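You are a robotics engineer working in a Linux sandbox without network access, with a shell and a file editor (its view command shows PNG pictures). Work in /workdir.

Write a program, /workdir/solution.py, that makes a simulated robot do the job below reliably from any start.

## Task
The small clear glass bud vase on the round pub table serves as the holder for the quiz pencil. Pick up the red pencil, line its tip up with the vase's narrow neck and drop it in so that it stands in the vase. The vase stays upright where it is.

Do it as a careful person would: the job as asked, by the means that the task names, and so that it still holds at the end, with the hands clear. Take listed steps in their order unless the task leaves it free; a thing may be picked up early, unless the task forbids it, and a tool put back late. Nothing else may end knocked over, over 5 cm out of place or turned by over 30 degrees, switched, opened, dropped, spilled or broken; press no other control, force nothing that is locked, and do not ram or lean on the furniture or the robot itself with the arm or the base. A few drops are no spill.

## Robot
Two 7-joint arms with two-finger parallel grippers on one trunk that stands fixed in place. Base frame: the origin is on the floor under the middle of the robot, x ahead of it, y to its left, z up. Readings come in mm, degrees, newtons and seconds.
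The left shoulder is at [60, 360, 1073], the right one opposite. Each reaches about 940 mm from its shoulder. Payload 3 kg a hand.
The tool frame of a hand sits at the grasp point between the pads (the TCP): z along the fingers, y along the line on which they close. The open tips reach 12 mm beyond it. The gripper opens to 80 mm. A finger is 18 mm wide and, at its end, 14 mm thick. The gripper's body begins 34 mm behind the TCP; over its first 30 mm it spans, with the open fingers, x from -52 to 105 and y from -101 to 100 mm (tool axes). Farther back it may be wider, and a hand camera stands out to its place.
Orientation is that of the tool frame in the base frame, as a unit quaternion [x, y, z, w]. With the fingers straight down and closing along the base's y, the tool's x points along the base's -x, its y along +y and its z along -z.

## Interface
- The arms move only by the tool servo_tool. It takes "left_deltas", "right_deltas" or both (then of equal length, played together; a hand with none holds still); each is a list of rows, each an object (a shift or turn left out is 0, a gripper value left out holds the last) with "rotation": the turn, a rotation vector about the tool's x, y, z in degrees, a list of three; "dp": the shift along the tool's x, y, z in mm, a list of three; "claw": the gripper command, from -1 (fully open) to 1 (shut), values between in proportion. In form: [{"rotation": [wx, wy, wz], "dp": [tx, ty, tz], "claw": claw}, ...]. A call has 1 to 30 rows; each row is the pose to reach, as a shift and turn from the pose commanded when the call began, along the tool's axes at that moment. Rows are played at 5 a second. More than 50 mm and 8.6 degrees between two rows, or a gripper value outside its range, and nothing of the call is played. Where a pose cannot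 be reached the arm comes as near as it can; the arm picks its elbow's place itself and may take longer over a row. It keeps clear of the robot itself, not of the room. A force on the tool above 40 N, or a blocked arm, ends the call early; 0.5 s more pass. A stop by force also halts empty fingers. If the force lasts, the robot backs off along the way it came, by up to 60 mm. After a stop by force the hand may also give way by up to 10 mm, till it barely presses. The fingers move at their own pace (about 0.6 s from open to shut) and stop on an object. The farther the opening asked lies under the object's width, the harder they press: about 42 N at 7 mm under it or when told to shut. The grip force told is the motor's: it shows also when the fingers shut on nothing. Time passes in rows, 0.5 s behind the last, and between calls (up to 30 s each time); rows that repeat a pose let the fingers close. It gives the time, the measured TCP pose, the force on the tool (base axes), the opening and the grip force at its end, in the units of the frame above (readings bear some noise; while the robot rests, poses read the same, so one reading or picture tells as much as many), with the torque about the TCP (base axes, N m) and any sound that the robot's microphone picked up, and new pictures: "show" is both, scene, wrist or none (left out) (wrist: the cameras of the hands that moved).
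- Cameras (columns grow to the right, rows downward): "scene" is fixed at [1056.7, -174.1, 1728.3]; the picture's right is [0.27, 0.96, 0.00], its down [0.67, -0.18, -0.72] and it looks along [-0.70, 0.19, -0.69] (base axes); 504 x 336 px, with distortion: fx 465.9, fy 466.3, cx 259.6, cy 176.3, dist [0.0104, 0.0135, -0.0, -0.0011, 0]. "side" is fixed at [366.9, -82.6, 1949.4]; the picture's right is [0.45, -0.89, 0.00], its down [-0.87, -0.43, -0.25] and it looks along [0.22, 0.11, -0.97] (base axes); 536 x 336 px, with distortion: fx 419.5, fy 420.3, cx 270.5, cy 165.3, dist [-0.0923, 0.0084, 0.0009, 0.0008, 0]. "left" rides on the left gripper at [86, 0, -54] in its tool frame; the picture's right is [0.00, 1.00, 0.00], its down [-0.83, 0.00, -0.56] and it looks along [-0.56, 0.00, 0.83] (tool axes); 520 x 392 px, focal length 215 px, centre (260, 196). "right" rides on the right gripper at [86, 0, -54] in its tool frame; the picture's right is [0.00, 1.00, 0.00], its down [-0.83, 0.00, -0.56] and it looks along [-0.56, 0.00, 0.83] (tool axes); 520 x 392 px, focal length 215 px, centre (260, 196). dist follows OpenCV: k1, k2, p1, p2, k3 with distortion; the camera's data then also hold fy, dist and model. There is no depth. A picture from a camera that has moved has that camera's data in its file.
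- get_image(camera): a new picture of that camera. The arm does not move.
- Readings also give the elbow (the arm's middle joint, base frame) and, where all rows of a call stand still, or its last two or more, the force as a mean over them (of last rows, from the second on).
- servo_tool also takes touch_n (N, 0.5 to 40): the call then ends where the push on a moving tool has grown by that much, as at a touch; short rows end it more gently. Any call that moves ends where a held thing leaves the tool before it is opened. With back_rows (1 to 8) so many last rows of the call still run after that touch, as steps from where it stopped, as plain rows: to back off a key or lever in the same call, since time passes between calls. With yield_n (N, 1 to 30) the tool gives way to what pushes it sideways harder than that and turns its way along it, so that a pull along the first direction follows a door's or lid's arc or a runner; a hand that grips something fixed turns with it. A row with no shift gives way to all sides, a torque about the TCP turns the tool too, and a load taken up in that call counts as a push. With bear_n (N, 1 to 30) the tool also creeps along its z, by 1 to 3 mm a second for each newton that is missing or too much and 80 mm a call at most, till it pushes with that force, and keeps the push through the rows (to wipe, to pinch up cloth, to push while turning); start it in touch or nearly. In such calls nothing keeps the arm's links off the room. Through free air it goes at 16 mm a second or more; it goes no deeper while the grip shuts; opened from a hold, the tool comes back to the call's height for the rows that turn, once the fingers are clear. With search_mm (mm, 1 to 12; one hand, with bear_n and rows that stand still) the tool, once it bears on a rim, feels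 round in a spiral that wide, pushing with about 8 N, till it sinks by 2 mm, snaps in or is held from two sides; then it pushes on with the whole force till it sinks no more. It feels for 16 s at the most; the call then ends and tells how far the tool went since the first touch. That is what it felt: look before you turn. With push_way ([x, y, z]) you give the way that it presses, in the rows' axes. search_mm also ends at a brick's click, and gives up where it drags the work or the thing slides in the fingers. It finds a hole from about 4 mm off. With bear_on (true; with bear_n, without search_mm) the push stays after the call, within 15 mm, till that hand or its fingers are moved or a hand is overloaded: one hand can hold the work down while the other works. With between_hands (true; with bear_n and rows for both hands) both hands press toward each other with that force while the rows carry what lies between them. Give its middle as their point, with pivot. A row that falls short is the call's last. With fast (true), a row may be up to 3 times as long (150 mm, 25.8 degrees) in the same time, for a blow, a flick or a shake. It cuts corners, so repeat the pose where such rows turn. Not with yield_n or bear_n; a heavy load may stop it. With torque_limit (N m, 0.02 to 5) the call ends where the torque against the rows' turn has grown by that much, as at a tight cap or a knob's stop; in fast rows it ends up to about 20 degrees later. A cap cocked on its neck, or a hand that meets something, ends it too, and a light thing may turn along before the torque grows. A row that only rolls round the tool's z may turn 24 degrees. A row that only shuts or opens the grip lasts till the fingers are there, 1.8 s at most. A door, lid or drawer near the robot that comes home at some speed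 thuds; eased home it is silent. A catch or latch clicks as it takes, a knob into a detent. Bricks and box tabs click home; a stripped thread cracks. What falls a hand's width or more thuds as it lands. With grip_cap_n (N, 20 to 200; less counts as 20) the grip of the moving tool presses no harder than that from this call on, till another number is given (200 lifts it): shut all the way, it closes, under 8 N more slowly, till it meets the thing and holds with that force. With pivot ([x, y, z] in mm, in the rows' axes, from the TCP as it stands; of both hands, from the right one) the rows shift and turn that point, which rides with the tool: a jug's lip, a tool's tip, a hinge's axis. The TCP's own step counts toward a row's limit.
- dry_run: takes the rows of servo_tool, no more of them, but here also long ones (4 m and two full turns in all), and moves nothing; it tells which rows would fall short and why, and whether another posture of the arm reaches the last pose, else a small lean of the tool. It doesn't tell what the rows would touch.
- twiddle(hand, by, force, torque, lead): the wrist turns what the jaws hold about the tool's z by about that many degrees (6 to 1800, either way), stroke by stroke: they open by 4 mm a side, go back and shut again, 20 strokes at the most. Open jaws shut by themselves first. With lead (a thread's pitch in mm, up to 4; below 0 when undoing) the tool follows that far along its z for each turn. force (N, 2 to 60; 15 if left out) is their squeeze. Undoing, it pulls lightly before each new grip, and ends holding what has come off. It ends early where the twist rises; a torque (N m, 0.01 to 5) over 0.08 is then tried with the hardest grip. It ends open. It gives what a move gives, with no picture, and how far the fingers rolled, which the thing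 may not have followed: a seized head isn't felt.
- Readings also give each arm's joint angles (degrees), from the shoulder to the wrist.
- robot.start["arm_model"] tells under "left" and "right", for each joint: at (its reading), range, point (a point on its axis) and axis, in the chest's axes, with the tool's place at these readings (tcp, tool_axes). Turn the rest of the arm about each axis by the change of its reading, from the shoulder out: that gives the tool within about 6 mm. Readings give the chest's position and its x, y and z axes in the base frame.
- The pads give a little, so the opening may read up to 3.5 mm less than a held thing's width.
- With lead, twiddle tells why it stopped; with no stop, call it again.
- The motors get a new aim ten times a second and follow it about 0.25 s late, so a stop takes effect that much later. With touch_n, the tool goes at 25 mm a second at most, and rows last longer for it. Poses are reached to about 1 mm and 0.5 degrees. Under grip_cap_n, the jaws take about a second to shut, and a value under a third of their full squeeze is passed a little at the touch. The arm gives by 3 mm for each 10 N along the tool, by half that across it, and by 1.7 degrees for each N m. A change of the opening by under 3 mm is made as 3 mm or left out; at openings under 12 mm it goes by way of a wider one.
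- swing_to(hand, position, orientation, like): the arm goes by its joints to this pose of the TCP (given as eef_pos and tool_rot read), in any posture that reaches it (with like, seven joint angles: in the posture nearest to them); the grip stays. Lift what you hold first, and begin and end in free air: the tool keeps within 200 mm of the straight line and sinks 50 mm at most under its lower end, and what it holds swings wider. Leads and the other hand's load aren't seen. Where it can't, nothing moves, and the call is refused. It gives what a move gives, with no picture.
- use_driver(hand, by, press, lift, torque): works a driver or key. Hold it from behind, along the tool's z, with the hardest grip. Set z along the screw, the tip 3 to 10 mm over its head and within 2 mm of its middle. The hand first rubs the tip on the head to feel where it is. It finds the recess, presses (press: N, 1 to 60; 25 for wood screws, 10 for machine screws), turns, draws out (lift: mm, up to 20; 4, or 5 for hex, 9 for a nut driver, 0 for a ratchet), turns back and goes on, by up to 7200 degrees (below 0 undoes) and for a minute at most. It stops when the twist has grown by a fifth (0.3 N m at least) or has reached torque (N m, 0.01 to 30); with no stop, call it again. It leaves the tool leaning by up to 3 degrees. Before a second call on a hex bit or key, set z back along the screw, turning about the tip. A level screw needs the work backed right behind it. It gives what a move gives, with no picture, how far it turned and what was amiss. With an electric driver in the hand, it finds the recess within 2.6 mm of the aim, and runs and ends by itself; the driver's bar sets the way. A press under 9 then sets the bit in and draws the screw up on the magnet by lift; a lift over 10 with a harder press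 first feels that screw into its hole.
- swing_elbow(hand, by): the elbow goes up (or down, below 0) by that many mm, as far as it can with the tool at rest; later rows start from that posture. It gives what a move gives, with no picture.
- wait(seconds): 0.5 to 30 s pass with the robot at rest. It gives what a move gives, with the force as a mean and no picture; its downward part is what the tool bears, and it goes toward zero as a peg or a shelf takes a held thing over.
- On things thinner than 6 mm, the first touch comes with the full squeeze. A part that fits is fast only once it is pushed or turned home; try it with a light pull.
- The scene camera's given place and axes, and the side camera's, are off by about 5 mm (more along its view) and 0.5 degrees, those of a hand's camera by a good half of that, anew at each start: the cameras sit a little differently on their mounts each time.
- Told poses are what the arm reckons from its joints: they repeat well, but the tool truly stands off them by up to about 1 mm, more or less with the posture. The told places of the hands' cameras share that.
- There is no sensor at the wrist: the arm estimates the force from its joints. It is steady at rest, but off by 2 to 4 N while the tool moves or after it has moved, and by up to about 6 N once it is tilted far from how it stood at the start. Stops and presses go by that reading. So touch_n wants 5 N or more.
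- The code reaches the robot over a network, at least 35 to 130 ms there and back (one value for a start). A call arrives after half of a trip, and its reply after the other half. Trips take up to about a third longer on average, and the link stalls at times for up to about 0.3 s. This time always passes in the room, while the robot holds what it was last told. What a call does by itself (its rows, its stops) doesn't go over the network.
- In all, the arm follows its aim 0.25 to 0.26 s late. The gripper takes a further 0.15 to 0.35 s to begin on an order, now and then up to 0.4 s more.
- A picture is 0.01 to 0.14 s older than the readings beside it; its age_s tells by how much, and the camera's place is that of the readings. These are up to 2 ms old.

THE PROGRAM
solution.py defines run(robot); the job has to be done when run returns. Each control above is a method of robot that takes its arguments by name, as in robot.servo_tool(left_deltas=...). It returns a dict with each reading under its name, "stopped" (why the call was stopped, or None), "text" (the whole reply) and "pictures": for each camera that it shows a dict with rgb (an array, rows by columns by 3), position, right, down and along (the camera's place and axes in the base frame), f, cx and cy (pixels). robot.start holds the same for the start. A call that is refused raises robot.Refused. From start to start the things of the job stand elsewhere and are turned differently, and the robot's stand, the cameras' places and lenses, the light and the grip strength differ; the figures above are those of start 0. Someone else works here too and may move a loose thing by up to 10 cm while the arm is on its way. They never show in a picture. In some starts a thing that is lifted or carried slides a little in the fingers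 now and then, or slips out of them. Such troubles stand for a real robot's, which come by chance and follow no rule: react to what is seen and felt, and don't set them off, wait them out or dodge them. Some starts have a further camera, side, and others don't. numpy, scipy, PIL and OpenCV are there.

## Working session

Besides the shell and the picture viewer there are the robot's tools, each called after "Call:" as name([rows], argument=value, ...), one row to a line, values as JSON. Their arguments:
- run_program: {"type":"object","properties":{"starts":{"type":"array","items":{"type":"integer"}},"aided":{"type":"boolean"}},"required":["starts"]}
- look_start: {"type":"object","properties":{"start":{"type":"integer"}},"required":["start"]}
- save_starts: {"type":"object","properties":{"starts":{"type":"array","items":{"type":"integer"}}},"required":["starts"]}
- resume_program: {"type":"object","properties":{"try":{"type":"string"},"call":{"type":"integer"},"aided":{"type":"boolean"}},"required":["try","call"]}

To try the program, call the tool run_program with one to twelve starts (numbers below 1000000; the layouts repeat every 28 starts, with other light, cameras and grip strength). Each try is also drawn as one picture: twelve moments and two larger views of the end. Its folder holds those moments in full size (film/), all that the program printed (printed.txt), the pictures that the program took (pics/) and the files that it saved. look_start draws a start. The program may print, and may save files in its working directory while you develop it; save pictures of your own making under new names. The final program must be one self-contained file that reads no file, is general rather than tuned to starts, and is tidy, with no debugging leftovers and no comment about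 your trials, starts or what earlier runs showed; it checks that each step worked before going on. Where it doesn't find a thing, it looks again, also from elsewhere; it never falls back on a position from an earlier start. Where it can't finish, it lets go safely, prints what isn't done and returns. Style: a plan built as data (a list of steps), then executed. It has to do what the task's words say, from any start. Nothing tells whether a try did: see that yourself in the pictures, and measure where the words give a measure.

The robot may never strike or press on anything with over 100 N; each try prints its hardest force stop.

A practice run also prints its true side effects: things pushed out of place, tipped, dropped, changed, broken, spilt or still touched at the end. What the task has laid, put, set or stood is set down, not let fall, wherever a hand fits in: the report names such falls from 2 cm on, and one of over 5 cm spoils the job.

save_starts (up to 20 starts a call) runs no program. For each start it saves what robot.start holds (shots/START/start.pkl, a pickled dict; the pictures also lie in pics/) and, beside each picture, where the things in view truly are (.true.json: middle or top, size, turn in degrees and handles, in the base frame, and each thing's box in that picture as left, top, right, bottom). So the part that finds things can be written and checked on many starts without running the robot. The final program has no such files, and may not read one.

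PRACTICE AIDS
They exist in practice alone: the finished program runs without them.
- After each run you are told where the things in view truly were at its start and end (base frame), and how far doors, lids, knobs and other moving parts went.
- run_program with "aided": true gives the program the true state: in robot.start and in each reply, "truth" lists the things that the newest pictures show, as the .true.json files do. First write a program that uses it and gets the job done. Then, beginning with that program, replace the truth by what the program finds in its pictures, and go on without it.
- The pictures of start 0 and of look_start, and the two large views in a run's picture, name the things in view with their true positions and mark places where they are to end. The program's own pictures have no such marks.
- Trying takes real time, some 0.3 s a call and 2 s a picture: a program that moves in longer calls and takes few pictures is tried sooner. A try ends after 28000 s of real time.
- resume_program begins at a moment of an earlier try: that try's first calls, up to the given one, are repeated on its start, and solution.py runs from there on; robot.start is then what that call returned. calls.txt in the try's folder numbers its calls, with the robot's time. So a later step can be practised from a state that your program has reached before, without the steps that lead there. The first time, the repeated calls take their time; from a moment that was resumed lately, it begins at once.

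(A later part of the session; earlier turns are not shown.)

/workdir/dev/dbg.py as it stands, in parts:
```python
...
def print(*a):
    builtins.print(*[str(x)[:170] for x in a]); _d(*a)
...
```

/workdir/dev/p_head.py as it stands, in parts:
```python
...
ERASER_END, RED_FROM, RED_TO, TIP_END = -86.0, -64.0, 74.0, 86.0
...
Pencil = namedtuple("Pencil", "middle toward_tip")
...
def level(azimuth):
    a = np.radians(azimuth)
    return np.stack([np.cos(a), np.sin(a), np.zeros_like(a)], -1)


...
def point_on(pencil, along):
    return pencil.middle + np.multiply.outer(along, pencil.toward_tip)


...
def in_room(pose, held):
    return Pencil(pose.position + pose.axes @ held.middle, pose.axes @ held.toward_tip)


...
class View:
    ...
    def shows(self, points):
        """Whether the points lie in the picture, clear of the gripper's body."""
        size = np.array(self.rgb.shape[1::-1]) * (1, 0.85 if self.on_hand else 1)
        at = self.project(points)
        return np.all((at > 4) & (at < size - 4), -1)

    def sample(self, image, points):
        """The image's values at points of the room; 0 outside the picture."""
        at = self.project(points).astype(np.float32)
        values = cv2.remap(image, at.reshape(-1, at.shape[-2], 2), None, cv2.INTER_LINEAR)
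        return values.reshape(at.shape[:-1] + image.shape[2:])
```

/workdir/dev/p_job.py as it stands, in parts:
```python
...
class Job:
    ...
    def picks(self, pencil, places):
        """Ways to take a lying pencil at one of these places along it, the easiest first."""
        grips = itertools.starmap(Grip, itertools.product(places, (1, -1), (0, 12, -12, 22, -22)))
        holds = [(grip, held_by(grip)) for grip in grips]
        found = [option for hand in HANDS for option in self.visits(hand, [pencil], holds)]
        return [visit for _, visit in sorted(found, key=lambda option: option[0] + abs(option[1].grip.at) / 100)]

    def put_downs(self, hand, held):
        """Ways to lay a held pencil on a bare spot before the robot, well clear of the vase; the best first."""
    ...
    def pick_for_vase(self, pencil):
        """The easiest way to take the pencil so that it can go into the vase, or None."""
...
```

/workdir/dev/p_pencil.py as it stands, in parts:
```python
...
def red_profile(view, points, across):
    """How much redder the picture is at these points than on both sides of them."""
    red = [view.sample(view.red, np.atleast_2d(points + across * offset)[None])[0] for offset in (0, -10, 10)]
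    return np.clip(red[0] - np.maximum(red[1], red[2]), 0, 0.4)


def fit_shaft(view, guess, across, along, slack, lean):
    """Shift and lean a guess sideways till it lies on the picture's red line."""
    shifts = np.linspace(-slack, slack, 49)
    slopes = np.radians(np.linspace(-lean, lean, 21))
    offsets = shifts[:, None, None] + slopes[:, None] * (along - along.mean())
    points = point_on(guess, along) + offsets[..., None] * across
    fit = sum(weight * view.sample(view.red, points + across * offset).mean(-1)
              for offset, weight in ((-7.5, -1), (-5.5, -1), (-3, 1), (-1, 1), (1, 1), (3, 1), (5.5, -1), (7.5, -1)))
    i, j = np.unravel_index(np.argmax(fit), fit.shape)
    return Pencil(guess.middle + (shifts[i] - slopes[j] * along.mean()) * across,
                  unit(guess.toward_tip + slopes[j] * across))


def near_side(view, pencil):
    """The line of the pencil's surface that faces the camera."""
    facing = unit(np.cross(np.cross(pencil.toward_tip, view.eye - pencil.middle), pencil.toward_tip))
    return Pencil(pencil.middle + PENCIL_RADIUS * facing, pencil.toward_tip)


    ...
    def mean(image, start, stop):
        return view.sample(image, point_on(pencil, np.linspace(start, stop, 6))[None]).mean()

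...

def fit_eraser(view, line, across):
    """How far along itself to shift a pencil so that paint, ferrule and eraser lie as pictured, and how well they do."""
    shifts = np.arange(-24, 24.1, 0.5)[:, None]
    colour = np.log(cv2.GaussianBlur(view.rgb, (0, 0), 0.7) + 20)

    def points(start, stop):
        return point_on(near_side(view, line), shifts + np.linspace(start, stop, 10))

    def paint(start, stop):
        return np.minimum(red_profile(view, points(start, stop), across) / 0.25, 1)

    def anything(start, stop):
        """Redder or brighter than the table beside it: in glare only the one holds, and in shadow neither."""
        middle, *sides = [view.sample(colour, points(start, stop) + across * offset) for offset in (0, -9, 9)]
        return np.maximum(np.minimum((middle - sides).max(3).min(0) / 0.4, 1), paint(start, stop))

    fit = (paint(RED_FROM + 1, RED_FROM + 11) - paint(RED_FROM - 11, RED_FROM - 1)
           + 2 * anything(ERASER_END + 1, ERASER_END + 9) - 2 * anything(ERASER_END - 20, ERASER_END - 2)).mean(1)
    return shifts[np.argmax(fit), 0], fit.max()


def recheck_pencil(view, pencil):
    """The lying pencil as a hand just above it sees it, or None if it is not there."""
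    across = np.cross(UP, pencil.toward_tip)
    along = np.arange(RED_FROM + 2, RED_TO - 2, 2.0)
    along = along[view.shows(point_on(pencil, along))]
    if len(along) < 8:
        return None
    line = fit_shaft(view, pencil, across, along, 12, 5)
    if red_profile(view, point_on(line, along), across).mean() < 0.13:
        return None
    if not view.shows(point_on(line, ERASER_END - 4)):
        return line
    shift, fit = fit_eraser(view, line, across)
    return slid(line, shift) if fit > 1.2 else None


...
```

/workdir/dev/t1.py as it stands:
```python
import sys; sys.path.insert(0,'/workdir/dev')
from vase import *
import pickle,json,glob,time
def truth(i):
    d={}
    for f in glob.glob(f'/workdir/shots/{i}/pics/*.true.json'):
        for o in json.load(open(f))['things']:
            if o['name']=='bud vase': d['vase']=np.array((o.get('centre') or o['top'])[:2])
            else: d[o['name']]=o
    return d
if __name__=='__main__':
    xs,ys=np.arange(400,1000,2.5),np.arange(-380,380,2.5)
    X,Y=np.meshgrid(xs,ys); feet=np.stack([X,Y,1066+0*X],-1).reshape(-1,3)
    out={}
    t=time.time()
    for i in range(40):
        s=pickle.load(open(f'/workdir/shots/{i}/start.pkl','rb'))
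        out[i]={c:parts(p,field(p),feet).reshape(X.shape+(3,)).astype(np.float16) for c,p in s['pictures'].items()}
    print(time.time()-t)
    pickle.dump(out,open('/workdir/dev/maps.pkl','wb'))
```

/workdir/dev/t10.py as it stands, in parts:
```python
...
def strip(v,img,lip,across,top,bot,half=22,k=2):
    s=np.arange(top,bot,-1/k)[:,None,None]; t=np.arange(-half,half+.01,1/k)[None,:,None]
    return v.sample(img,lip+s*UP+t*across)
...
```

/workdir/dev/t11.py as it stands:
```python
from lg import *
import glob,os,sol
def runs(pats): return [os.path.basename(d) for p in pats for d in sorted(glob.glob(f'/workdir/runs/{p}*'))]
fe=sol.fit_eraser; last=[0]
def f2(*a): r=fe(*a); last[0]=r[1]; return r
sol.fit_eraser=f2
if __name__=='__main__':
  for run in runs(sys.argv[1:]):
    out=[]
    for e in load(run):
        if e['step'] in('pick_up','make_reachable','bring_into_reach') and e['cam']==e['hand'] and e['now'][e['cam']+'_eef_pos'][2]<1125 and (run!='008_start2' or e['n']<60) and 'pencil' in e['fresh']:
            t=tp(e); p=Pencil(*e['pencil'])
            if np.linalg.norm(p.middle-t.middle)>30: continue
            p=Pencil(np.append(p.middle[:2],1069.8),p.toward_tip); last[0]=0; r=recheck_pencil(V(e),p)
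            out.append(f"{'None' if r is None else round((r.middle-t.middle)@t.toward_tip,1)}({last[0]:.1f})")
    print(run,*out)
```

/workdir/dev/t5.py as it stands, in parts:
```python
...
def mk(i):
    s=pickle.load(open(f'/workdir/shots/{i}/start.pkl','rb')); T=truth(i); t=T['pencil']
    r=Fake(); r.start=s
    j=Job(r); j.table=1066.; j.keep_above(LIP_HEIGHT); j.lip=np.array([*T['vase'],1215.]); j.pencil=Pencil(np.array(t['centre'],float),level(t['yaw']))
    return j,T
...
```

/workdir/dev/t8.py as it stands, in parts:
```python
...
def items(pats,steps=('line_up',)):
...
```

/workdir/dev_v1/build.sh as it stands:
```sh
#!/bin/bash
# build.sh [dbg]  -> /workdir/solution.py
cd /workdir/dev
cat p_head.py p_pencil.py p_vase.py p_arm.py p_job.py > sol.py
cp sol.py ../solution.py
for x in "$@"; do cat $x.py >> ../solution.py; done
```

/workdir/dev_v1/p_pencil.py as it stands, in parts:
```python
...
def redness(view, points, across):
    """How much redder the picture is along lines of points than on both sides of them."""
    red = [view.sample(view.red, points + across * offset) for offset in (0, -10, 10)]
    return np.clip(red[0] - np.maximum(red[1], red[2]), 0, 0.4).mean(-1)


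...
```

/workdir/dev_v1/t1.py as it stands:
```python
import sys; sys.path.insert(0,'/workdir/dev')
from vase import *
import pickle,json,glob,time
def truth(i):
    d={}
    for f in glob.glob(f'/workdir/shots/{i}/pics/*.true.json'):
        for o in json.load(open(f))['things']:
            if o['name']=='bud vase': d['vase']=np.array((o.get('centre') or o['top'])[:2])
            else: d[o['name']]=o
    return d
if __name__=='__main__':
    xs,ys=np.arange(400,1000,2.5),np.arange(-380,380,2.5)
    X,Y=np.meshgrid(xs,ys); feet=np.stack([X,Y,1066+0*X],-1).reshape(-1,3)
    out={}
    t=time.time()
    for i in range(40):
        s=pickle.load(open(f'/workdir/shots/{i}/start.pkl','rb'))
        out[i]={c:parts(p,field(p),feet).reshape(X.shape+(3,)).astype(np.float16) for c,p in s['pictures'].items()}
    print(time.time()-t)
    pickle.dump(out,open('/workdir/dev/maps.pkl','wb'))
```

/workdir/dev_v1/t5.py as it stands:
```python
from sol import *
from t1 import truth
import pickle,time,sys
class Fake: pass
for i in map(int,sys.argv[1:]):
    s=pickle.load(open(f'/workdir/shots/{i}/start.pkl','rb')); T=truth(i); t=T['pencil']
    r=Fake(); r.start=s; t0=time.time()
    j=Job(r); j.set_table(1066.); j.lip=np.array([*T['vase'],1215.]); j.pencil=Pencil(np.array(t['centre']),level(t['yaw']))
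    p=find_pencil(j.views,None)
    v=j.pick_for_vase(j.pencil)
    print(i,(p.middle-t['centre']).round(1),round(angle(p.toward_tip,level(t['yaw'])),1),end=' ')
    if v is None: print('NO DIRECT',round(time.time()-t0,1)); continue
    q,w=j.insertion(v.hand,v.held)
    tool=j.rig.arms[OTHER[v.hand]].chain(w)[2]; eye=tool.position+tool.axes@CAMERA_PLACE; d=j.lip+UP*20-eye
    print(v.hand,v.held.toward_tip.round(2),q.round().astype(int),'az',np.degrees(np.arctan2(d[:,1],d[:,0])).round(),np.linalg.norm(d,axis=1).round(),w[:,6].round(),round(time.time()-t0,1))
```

View /workdir/dev/a.png

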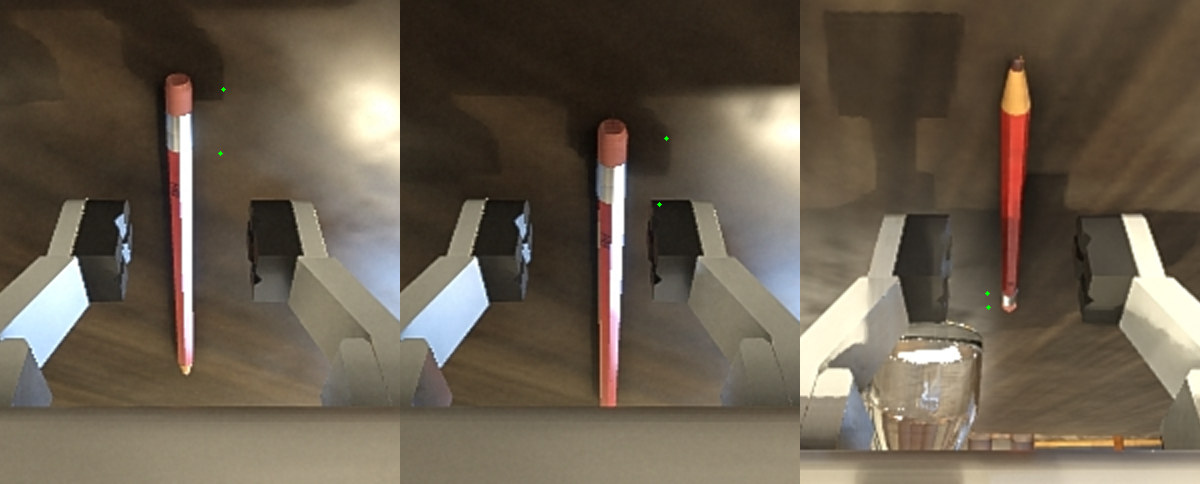

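```bash
cd /workdir/dev; python3 - <<'EOF'
s=open('p_pencil.py').read()
a=s.index('def fit_eraser'); b=s.index('def recheck_pencil')
s=s[:a]+'''def fit_eraser(view, line, across):
    """How far along itself to shift a pencil so that paint, ferrule and eraser lie as pictured, and how well they do.

    Glare may whiten a facet, so the best of several lines counts, and brightness counts beside redness.
    """
    shifts = np.arange(-24, 24.1, 0.5)[:, None]
    colour = np.log(cv2.GaussianBlur(view.rgb, (0, 0), 0.7) + 20)

    def points(start, stop):
        return point_on(near_side(view, line), shifts + np.linspace(start, stop, 10)) + (
            np.arange(-4, 5, 2)[:, None, None, None] * across)

    def paint(*span):
        return np.minimum(red_profile(view, points(*span), across).max(0) / 0.25, 1)

    def anything(*span):
        middle, *sides = [view.sample(colour, points(*span) + across * offset) for offset in (0, -9, 9)]
        brighter = (middle - sides).max(-1).min(0).max(0)
        return np.maximum(np.minimum(brighter / 0.4, 1), paint(*span))

    fit = (paint(RED_FROM + 1, RED_FROM + 11) - paint(RED_FROM - 11, RED_FROM - 1)
           + 2 * anything(ERASER_END + 1, ERASER_END + 9) - 2 * anything(ERASER_END - 20, ERASER_END - 2)).mean(1)
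    return shifts[np.argmax(fit), 0], fit.max()


'''+s[b:]
s=s.replace('''    if not view.shows(point_on(line, ERASER_END - 4)):
        return line
''','''    end = point_on(line, ERASER_END - 4)
    if not view.shows(end) or np.linalg.norm((end - view.eye)[:2]) > 155:
        return line
''').replace("if fit > 1.2 else None","if fit > 1.1 else None")
s=s.replace("view.sample(view.red, np.atleast_2d(points + across * offset)[None])[0]","view.sample(view.red, points + across * offset)")
open('p_pencil.py','w').write(s)
EOF
./build.sh dbg; python3 t11.py 008 009; python3 t5.py 3 16
```

```text
008_start1 -3.3(2.1) -4.3(1.8) -3.9(2.1) -4.4(1.7)
008_start2 -1.2(2.5) -2.7(2.7) -1.5(2.6) -3.0(2.8)
008_start3 -1.6(1.8) -2.6(2.2)
008_start4 0.8(2.3) 0.3(2.4)
008_start5 2.4(0.0) 4.9(0.0) -2.8(2.5) -4.3(2.5)
008_start6 3.8(0.0) 1.3(0.0) -6.0(2.7) -5.5(2.5) -5.2(2.7) -5.2(2.6)
009_start10 -1.0(2.9) -1.5(2.9) 14.5(2.0) -0.8(2.6) -0.9(2.7) -0.2(2.8)
009_start2 -0.1(2.6) 0.6(2.5)
009_start4 0.3(2.4) 1.1(2.2)
009_start7 2.0(2.3) 2.3(2.1)
009_start8 0.7(0.0) 7.6(0.0) -1.5(2.5) 0.7(2.1)
009_start9 -0.0(2.7) -1.3(2.8)
3 -2.2 right (-62.0, -1, 0) edge (2, 87, 291, 137) az [-100.  -40.] [230. 190.] 2.4
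16 -11.0 left (-62.0, 1, 0) edge (2, 126, 294, 84) az [30. 80.] [280. 340.] 1.9
```

Call:
run_program(starts=[11,12,13,14,15,16,17,18,19,20], aided=true)

```text
start 11: the program ran to its end; ended at 127 s after 75 calls; force stops 0; side effects: none; picture: runs/010_start11/film.png
truly, at the start (base frame, mm): pencil middle [582.0, 204.0, 1070.0], turned -62.0 degrees; bud vase top [569.0, 57.0, 1078.0], turned -63.0 degrees; bud vase middle [569.0, 57.0, 1141.0], turned -63.0 degrees; marker middle [757.0, -233.0, 1075.0], turned -135.0 degrees
truly, at the end (base frame, mm): pencil middle [570.0, 58.0, 1164.0], turned -42.0 degrees; bud vase top [569.0, 57.0, 1078.0], turned -63.0 degrees; bud vase middle [569.0, 57.0, 1141.0], turned -63.0 degrees
Could not pick up the pencil: the pencil is not seen where it lay
Done: the pencil stands in the vase.

start 12: the program ran to its end; ended at 128 s after 71 calls; force stops 0; side effects: none; picture: runs/010_start12/film.png
truly, at the start (base frame, mm): pencil middle [390.0, 136.0, 1070.0], turned -67.0 degrees; bud vase top [636.0, -135.0, 1078.0], turned -111.0 degrees; bud vase middle [636.0, -135.0, 1141.0], turned -111.0 degrees; marker middle [580.0, -198.0, 1075.0], turned -135.0 degrees
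truly, at the end (base frame, mm): pencil middle [636.0, -133.0, 1164.0], turned 12.0 degrees; bud vase top [636.0, -135.0, 1078.0], turned -111.0 degrees; marker middle [583.0, -195.0, 1074.0], turned -135.0 degrees; bud vase middle [636.0, -135.0, 1141.0], turned -111.0 degrees
Could not pick up the pencil: the pencil is not seen where it lay
Done: the pencil stands in the vase.

start 13: the program ran to its end; ended at 140 s after 79 calls; force stops 0; side effects: none; picture: runs/010_start13/film.png
truly, at the start (base frame, mm): pencil middle [663.0, 35.0, 1070.0], turned 51.0 degrees; bud vase top [676.0, -95.0, 1078.0], turned 84.0 degrees; bud vase middle [676.0, -95.0, 1141.0], turned 84.0 degrees; marker middle [792.0, -198.0, 1075.0], turned -135.0 degrees
truly, at the end (base frame, mm): pencil middle [677.0, -95.0, 1165.0], turned 173.0 degrees; bud vase top [676.0, -95.0, 1078.0], turned 84.0 degrees
Done: the pencil stands in the vase.

start 14: the program ran to its end; ended at 123 s after 74 calls; force stops 0; side effects: none; picture: runs/010_start14/film.png
truly, at the start (base frame, mm): pencil middle [489.0, -61.0, 1070.0], turned 37.0 degrees; bud vase top [675.0, -121.0, 1078.0], turned 153.0 degrees; bud vase middle [675.0, -121.0, 1141.0], turned 153.0 degrees
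truly, at the end (base frame, mm): pencil middle [675.0, -121.0, 1165.0], turned -44.0 degrees; bud vase top [675.0, -121.0, 1078.0], turned 153.0 degrees
Could not pick up the pencil: the pencil is not seen where it lay
Done: the pencil stands in the vase.

start 15: the program ran to its end; ended at 115 s after 60 calls; force stops 0; side effects: none; picture: runs/010_start15/film.png
truly, at the start (base frame, mm): pencil middle [645.0, -41.0, 1070.0], turned 29.0 degrees; bud vase top [824.0, -86.0, 1078.0], turned 111.0 degrees; marker middle [792.0, -269.0, 1075.0], turned -135.0 degrees
truly, at the end (base frame, mm): pencil middle [825.0, -85.0, 1164.0], turned -117.0 degrees; bud vase top [824.0, -86.0, 1078.0], turned 111.0 degrees
Done: the pencil stands in the vase.

start 16: the program ran to its end; ended at 144 s after 82 calls; force stops 0; side effects: none; picture: runs/010_start16/film.png
truly, at the start (base frame, mm): pencil middle [615.0, 167.0, 1070.0], turned 98.0 degrees; bud vase top [861.0, 105.0, 1078.0], turned 20.0 degrees; marker middle [827.0, -233.0, 1075.0], turned -135.0 degrees; bud vase middle [861.0, 105.0, 1141.0], turned 20.0 degrees
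truly, at the end (base frame, mm): pencil middle [860.0, 106.0, 1164.0], turned -90.0 degrees; bud vase top [861.0, 105.0, 1078.0], turned 20.0 degrees
Could not pick up the pencil: the pencil is not seen where it lay
Done: the pencil stands in the vase.

start 17: the program ran to its end; ended at 144 s after 84 calls; force stops 0; side effects: none; picture: runs/010_start17/film.png
truly, at the start (base frame, mm): pencil middle [723.0, 13.0, 1070.0], turned 151.0 degrees; bud vase top [663.0, -110.0, 1078.0], turned -6.0 degrees; bud vase middle [663.0, -110.0, 1141.0], turned -6.0 degrees; marker middle [827.0, -304.0, 1075.0], turned -135.0 degrees
truly, at the end (base frame, mm): pencil middle [662.0, -110.0, 1165.0], turned -3.0 degrees; bud vase top [663.0, -110.0, 1078.0], turned -6.0 degrees
Could not pick up the pencil: the pencil is not seen where it lay
Done: the pencil stands in the vase.

start 18: the program ran to its end; ended at 137 s after 81 calls; force stops 0; side effects: none; picture: runs/010_start18/film.png
truly, at the start (base frame, mm): pencil middle [738.0, -33.0, 1070.0], turned 129.0 degrees; bud vase top [673.0, -110.0, 1078.0], turned -69.0 degrees; bud vase middle [673.0, -110.0, 1141.0], turned -69.0 degrees
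truly, at the end (base frame, mm): pencil middle [674.0, -110.0, 1164.0], turned -58.0 degrees; bud vase top [673.0, -110.0, 1078.0], turned -69.0 degrees
Done: the pencil stands in the vase.

start 19: the program ran to its end; ended at 136 s after 70 calls; force stops 0; side effects: none; picture: runs/010_start19/film.png
truly, at the start (base frame, mm): pencil middle [594.0, -10.0, 1070.0], turned -67.0 degrees; bud vase top [798.0, -81.0, 1078.0], turned 6.0 degrees; marker middle [827.0, -233.0, 1075.0], turned -135.0 degrees; bud vase middle [798.0, -81.0, 1141.0], turned 6.0 degrees
truly, at the end (base frame, mm): pencil middle [800.0, -81.0, 1164.0], turned -66.0 degrees; bud vase top [798.0, -81.0, 1078.0], turned 6.0 degrees
Done: the pencil stands in the vase.

start 20: the program ran to its end; ended at 164 s after 100 calls; force stops 0; side effects: none; picture: runs/010_start20/film.png
truly, at the start (base frame, mm): pencil middle [545.0, 152.0, 1070.0], turned 140.0 degrees; bud vase top [674.0, -25.0, 1078.0], turned 130.0 degrees; bud vase middle [674.0, -25.0, 1141.0], turned 130.0 degrees; marker middle [757.0, -233.0, 1075.0], turned -135.0 degrees
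truly, at the end (base frame, mm): pencil middle [674.0, -25.0, 1164.0], turned -4.0 degrees; bud vase top [674.0, -25.0, 1078.0], turned 130.0 degrees
Could not pick up the pencil: the pencil is not seen where it lay
Could not pick up the pencil: the pencil is not in the fingers
Done: the pencil stands in the vase.
```

```bash
cd /workdir/dev; cat > t13.py <<'EOF'
import re,sys,glob,os,numpy as np
for d in [d for p in sys.argv[1:] for d in sorted(glob.glob(f'/workdir/runs/{p}*'),key=lambda d:int(d.split('start')[-1]))]:
    L=open(d+'/detail.txt').read().split('\n'); out=[]; nm=0; last=''
    for i,l in enumerate(L):
        if 'measure' in l: nm+=1; last=l
        if l.startswith('Could'):
            mv=[x for x in L[max(0,i-4):i+6] if 'PENCIL' in x]
            out.append('|'+l.split(': ')[1][:28]+(' MOVED'+re.sub(r'.*?(\[.*?\]) -> (\[.*?\]).*',lambda m:'%.0f'%np.linalg.norm(np.subtract(eval(m[1]),eval(m[2]))),max(mv,key=len)) if mv else ''))
        if ' stop ' in l:
            z=[eval(x)[2] for x in re.findall(r'\[[^\]]*\]',l)[:2]]
            if 'as much as' not in l: out.append('STOP:'+l.split('): ')[1][:24]+str(z))
            elif min(z)>1100: out.append('catch%s'%z)
        if 'SOUND' in l: out.append(l.split()[-1])
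        if '] enter_neck' in l:
            m=re.search(r'true p-v (\[.*?\]) tilt (\d+) est (\[.*?\])',last)
            if m: t,e=[np.array(x.strip('[]').split(),float) for x in (m[1],m[3])]; out.append('true%s err%s'%(t[:2],(e-t).round(1)))
            out.append('held'+re.search(r'held (\[.*?\] \[.*?\])',last)[1])
    ms=[float(x.split()[-1]) for x in L if 'lip match' in x]
    print(os.path.basename(d),'n',nm,'lip %.2f'%min(ms),re.sub(' +',' ',' '.join(out)))
EOF
python3 t13.py 010
```

```text
010_start11 n 3 lip 0.13 |the pencil is not seen where MOVED51 true[ 0. -1.] err[-0.8 0.8 -0.3] held[-66.2 0.3 5. ] [0.3 0.1]
010_start12 n 3 lip 0.18 |the pencil is not seen where MOVED97 true[-1. 0.] err[-0.2 -0.2 -0.4] held[-65.1 0.7 9.8] [0.1 2.1]
010_start13 n 3 lip 0.13 true[ 0. -1.] err[ 0.1 0.2 -0.6] held[60.2 0.3 5.3] [-0.2 0.2]
010_start14 n 3 lip 0.14 |the pencil is not seen where MOVED87 true[-1. -1.] err[ 0.4 0.4 -0.4] held[-64.1 2.1 8.1] [0. 0.2]
010_start15 n 3 lip 0.12 true[0. 1.] err[-0.4 -0.9 0.8] held[-62.3 -2.6 10.9] [0. 0.1]
010_start16 n 4 lip 0.13 |the pencil is not seen where MOVED59 true[-1. -1.] err[ 0.6 1.2 -0.6] held[61.9 0.1 9.2] [ 0. -0.2]
010_start17 n 3 lip 0.17 |the pencil is not seen where MOVED68 true[0. 0.] err[-0.1 0.3 -1. ] held[-59.5 0.2 -5.3] [ -0.1 -12. ]
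010_start18 n 4 lip 0.14 true[1. 0.] err[-0.4 -0.1 2. ] held[58.7 -1.4 10.6] [-0.1 0.3]
010_start19 n 3 lip 0.16 true[ 0. -2.] err[-0.5 0.8 -0.5] held[-63.3 -2.6 5.3] [0. 0.1]
010_start20 n 4 lip 0.15 |the pencil is not seen where MOVED50 STOP:the held thing left the [1108.7, 1307.4] |the pencil is not in the fin MOVED3 true[-1. 0.] err[ 1. -0.1 0.7] held[59. 0.7 10.1] [-0.1 2.6]
```

View /workdir/runs/010_start20/film.png

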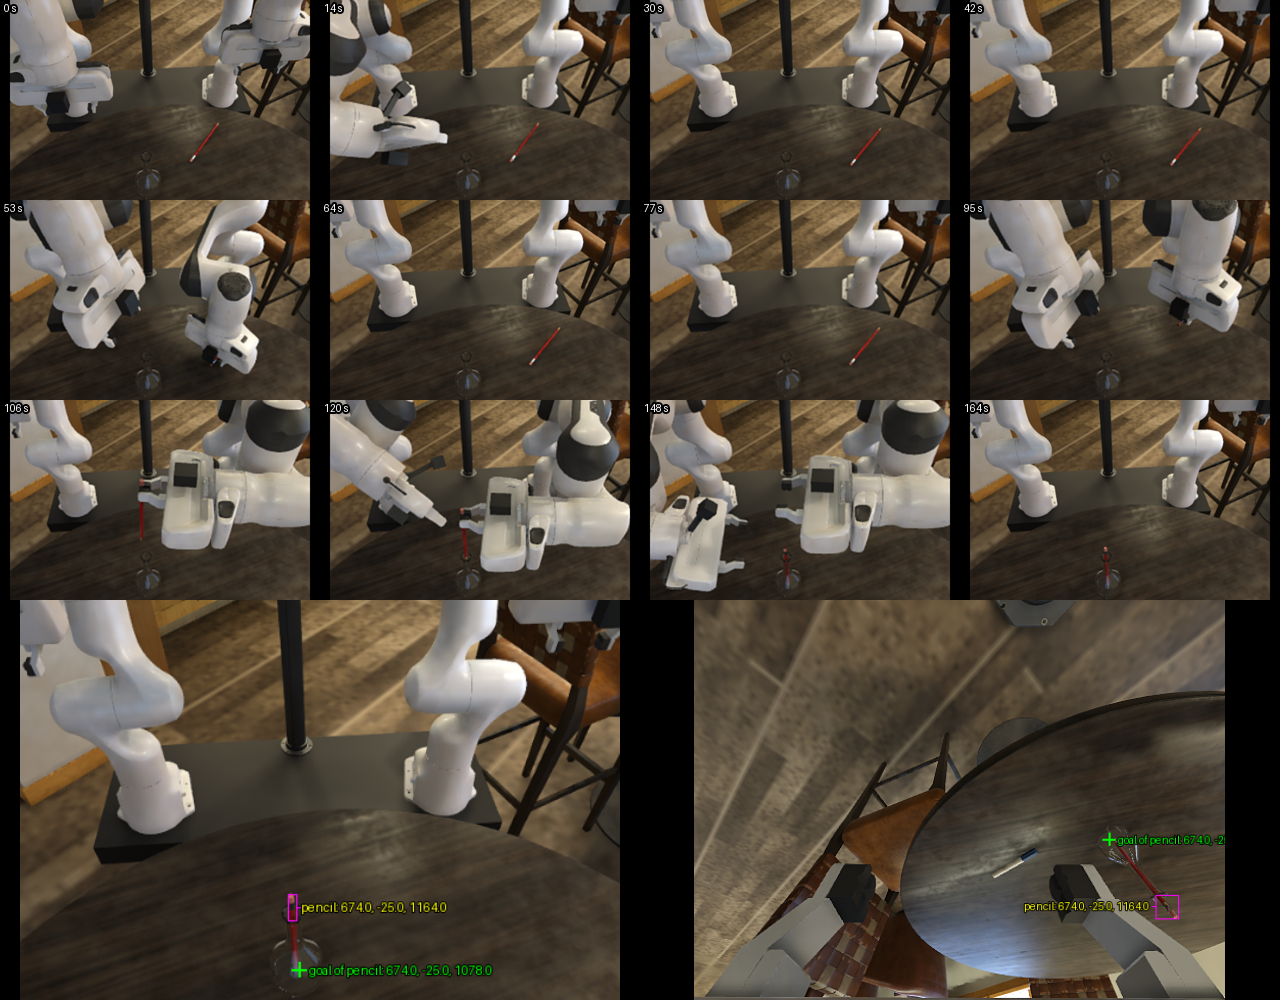

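```bash
cd /workdir/dev
cat > t14.py <<'EOF'
from t5 import *
seed=int(sys.argv[1]); rng=np.random.default_rng(seed); N=int(sys.argv[2]); res=Counter()
def plan(j):
    if j.pick_for_vase(j.pencil): return 'direct'
    P=j.picks(j.pencil, (-62, -30, 0, 30, 60))
    for pick in P[:16]:
        for place in j.put_downs(pick.hand, pick.held)[:4]:
            if j.pick_for_vase(in_room(place.poses[0], pick.held)): return 'reloc'
    return 'FAIL%d'%len(P)
for k in range(N):
    i=rng.integers(28); j,T=mk(i); p0=j.pencil; kind=('move','drop','nearvase')[k%3]
    while True:
        if kind=='move': p=Pencil(p0.middle+level(np.array(rng.uniform(0,360)))*rng.uniform(50,100),p0.toward_tip)
        elif kind=='drop': p=Pencil(p0.middle+rng.uniform()*(j.lip-p0.middle)*(1,1,0)+level(np.array(rng.uniform(0,360)))*rng.uniform(0,90),level(np.array(rng.uniform(0,360))))
        else: p=Pencil(np.append(j.lip[:2],1070)+level(np.array(rng.uniform(0,360)))*rng.uniform(30,130),level(np.array(rng.uniform(0,360))))
        d=np.linalg.norm((point_on(p,np.linspace(-86,86,40))-j.lip)[:,:2],axis=1).min()
        if d>30: break
    j.pencil=p; t0=time.time(); r=plan(j); res[kind,r[:4]]+=1
    if r.startswith('FAIL'): print(kind,i,r,'pencil',p.middle[:2].round(),'yaw',round(np.degrees(np.arctan2(p.toward_tip[1],p.toward_tip[0]))),'vase',j.lip[:2],'d',round(d),round(time.time()-t0),flush=True)
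print(sorted(res.items()))
EOF
export OMP_NUM_THREADS=1; (python3 t14.py 1 90 > /tmp/a.txt 2>&1 &  python3 t14.py 2 90 > /tmp/b.txt 2>&1; wait); cat /tmp/a.txt /tmp/b.txt
```

```text
move 13 FAIL0 pencil [717.  17.] yaw 51 vase [676. -95.] d 47 2
nearvase 15 FAIL0 pencil [789. -77.] yaw -129 vase [824. -86.] d 33 1
nearvase 24 FAIL0 pencil [705. -61.] yaw 29 vase [689. -15.] d 48 2
move 5 FAIL0 pencil [719. 112.] yaw 123 vase [635.  84.] d 86 1
drop 23 FAIL0 pencil [613.  36.] yaw 77 vase [572.  28.] d 38 2
nearvase 5 FAIL0 pencil [599. 103.] yaw -132 vase [635.  84.] d 39 2
nearvase 18 FAIL0 pencil [712. -78.] yaw 102 vase [ 673. -110.] d 45 1
drop 8 FAIL0 pencil [644. -96.] yaw -180 vase [571. -45.] d 51 1
nearvase 15 FAIL0 pencil [773. -82.] yaw 48 vase [824. -86.] d 40 1
nearvase 14 FAIL0 pencil [ 712. -179.] yaw -9 vase [ 675. -121.] d 51 1
nearvase 0 FAIL0 pencil [ 637. -209.] yaw -129 vase [ 634. -143.] d 44 1
nearvase 14 FAIL0 pencil [ 731. -121.] yaw -54 vase [ 675. -121.] d 45 1
move 6 FAIL0 pencil [851. -34.] yaw 121 vase [ 858. -112.] d 35 1
nearvase 12 FAIL0 pencil [ 594. -129.] yaw 80 vase [ 636. -135.] d 43 1
nearvase 22 FAIL0 pencil [ 930. -196.] yaw -81 vase [ 848. -177.] d 78 1
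nearvase 0 FAIL0 pencil [ 680. -129.] yaw 69 vase [ 634. -143.] d 38 1
nearvase 4 FAIL0 pencil [877. -27.] yaw -88 vase [816.  -6.] d 61 1
nearvase 22 FAIL0 pencil [ 922. -193.] yaw -59 vase [ 848. -177.] d 55 1
nearvase 15 FAIL0 pencil [ 771. -157.] yaw 24 vase [824. -86.] d 44 1
drop 22 FAIL0 pencil [ 730. -137.] yaw 178 vase [ 848. -177.] d 49 1
nearvase 4 FAIL0 pencil [841.  99.] yaw 100 vase [816.  -6.] d 45 1
[(('drop', 'FAIL'), 3), (('drop', 'dire'), 22), (('drop', 'relo'), 5), (('move', 'FAIL'), 3), (('move', 'dire'), 21), (('move', 'relo'), 6), (('nearvase', 'FAIL'), 15), (('nearvase', 'dire'), 7), (('nearvase', 'relo'), 8)]
move 27 FAIL0 pencil [881. -13.] yaw 28 vase [ 674. -141.] d 158 1
drop 8 FAIL0 pencil [546. -80.] yaw -50 vase [571. -45.] d 42 2
nearvase 5 FAIL0 pencil [706.  27.] yaw -61 vase [635.  84.] d 35 2
nearvase 9 FAIL0 pencil [ 784. -140.] yaw -37 vase [806. -68.] d 71 1
drop 23 FAIL0 pencil [616.  35.] yaw 71 vase [572.  28.] d 39 2
nearvase 27 FAIL0 pencil [712. -59.] yaw 41 vase [ 674. -141.] d 38 1
drop 17 FAIL0 pencil [691. -61.] yaw 15 vase [ 663. -110.] d 40 2
nearvase 21 FAIL0 pencil [ 887. -105.] yaw 5 vase [790. -57.] d 56 1
nearvase 1 FAIL0 pencil [812. 117.] yaw 159 vase [782.  76.] d 49 1
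drop 8 FAIL0 pencil [593. -73.] yaw 67 vase [571. -45.] d 31 1
drop 27 FAIL0 pencil [733. -87.] yaw -162 vase [ 674. -141.] d 34 1
nearvase 23 FAIL0 pencil [563. -99.] yaw 96 vase [572.  28.] d 46 2
move 6 FAIL0 pencil [864.   6.] yaw 121 vase [ 858. -112.] d 67 1
drop 6 FAIL0 pencil [826.  27.] yaw -108 vase [ 858. -112.] d 83 1
nearvase 6 FAIL0 pencil [842. -35.] yaw -39 vase [ 858. -112.] d 49 1
drop 6 FAIL0 pencil [814.  16.] yaw -72 vase [ 858. -112.] d 50 1
move 17 FAIL0 pencil [682. -63.] yaw 151 vase [ 663. -110.] d 50 2
nearvase 7 FAIL0 pencil [924.  12.] yaw -4 vase [798.  21.] d 40 1
nearvase 4 FAIL0 pencil [766.  22.] yaw -96 vase [816.  -6.] d 52 1
nearvase 9 FAIL0 pencil [ 808. -134.] yaw -124 vase [806. -68.] d 39 1
nearvase 12 FAIL0 pencil [ 548. -165.] yaw 175 vase [ 636. -135.] d 37 2
drop 17 FAIL0 pencil [ 738. -124.] yaw 124 vase [ 663. -110.] d 55 1
nearvase 3 FAIL0 pencil [681. -12.] yaw 20 vase [718. -52.] d 50 2
drop 13 FAIL0 pencil [ 706. -100.] yaw 80 vase [676. -95.] d 30 1
nearvase 15 FAIL0 pencil [744.   2.] yaw 118 vase [824. -86.] d 42 1
nearvase 3 FAIL0 pencil [624. -79.] yaw 47 vase [718. -52.] d 50 2
nearvase 5 FAIL0 pencil [678. -35.] yaw -56 vase [635.  84.] d 48 2
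nearvase 27 FAIL0 pencil [608. -92.] yaw 117 vase [ 674. -141.] d 37 1
[(('drop', 'FAIL'), 9), (('drop', 'dire'), 14), (('drop', 'relo'), 7), (('move', 'FAIL'), 3), (('move', 'dire'), 24), (('move', 'relo'), 3), (('nearvase', 'FAIL'), 16), (('nearvase', 'dire'), 6), (('nearvase', 'relo'), 8)]
```

```bash
cd /workdir; wc -l dev/p_*.py; cat dev/build.sh
```

```text
  262 dev/p_arm.py
  199 dev/p_head.py
  491 dev/p_job.py
  198 dev/p_pencil.py
   83 dev/p_vase.py
 1233 total
#!/bin/bash
# build.sh [dbg]  -> /workdir/solution.py
cd /workdir/dev
cat p_head.py p_pencil.py p_vase.py p_arm.py p_job.py > sol.py
cp sol.py ../solution.py
for x in "$@"; do cat $x.py >> ../solution.py; done
```

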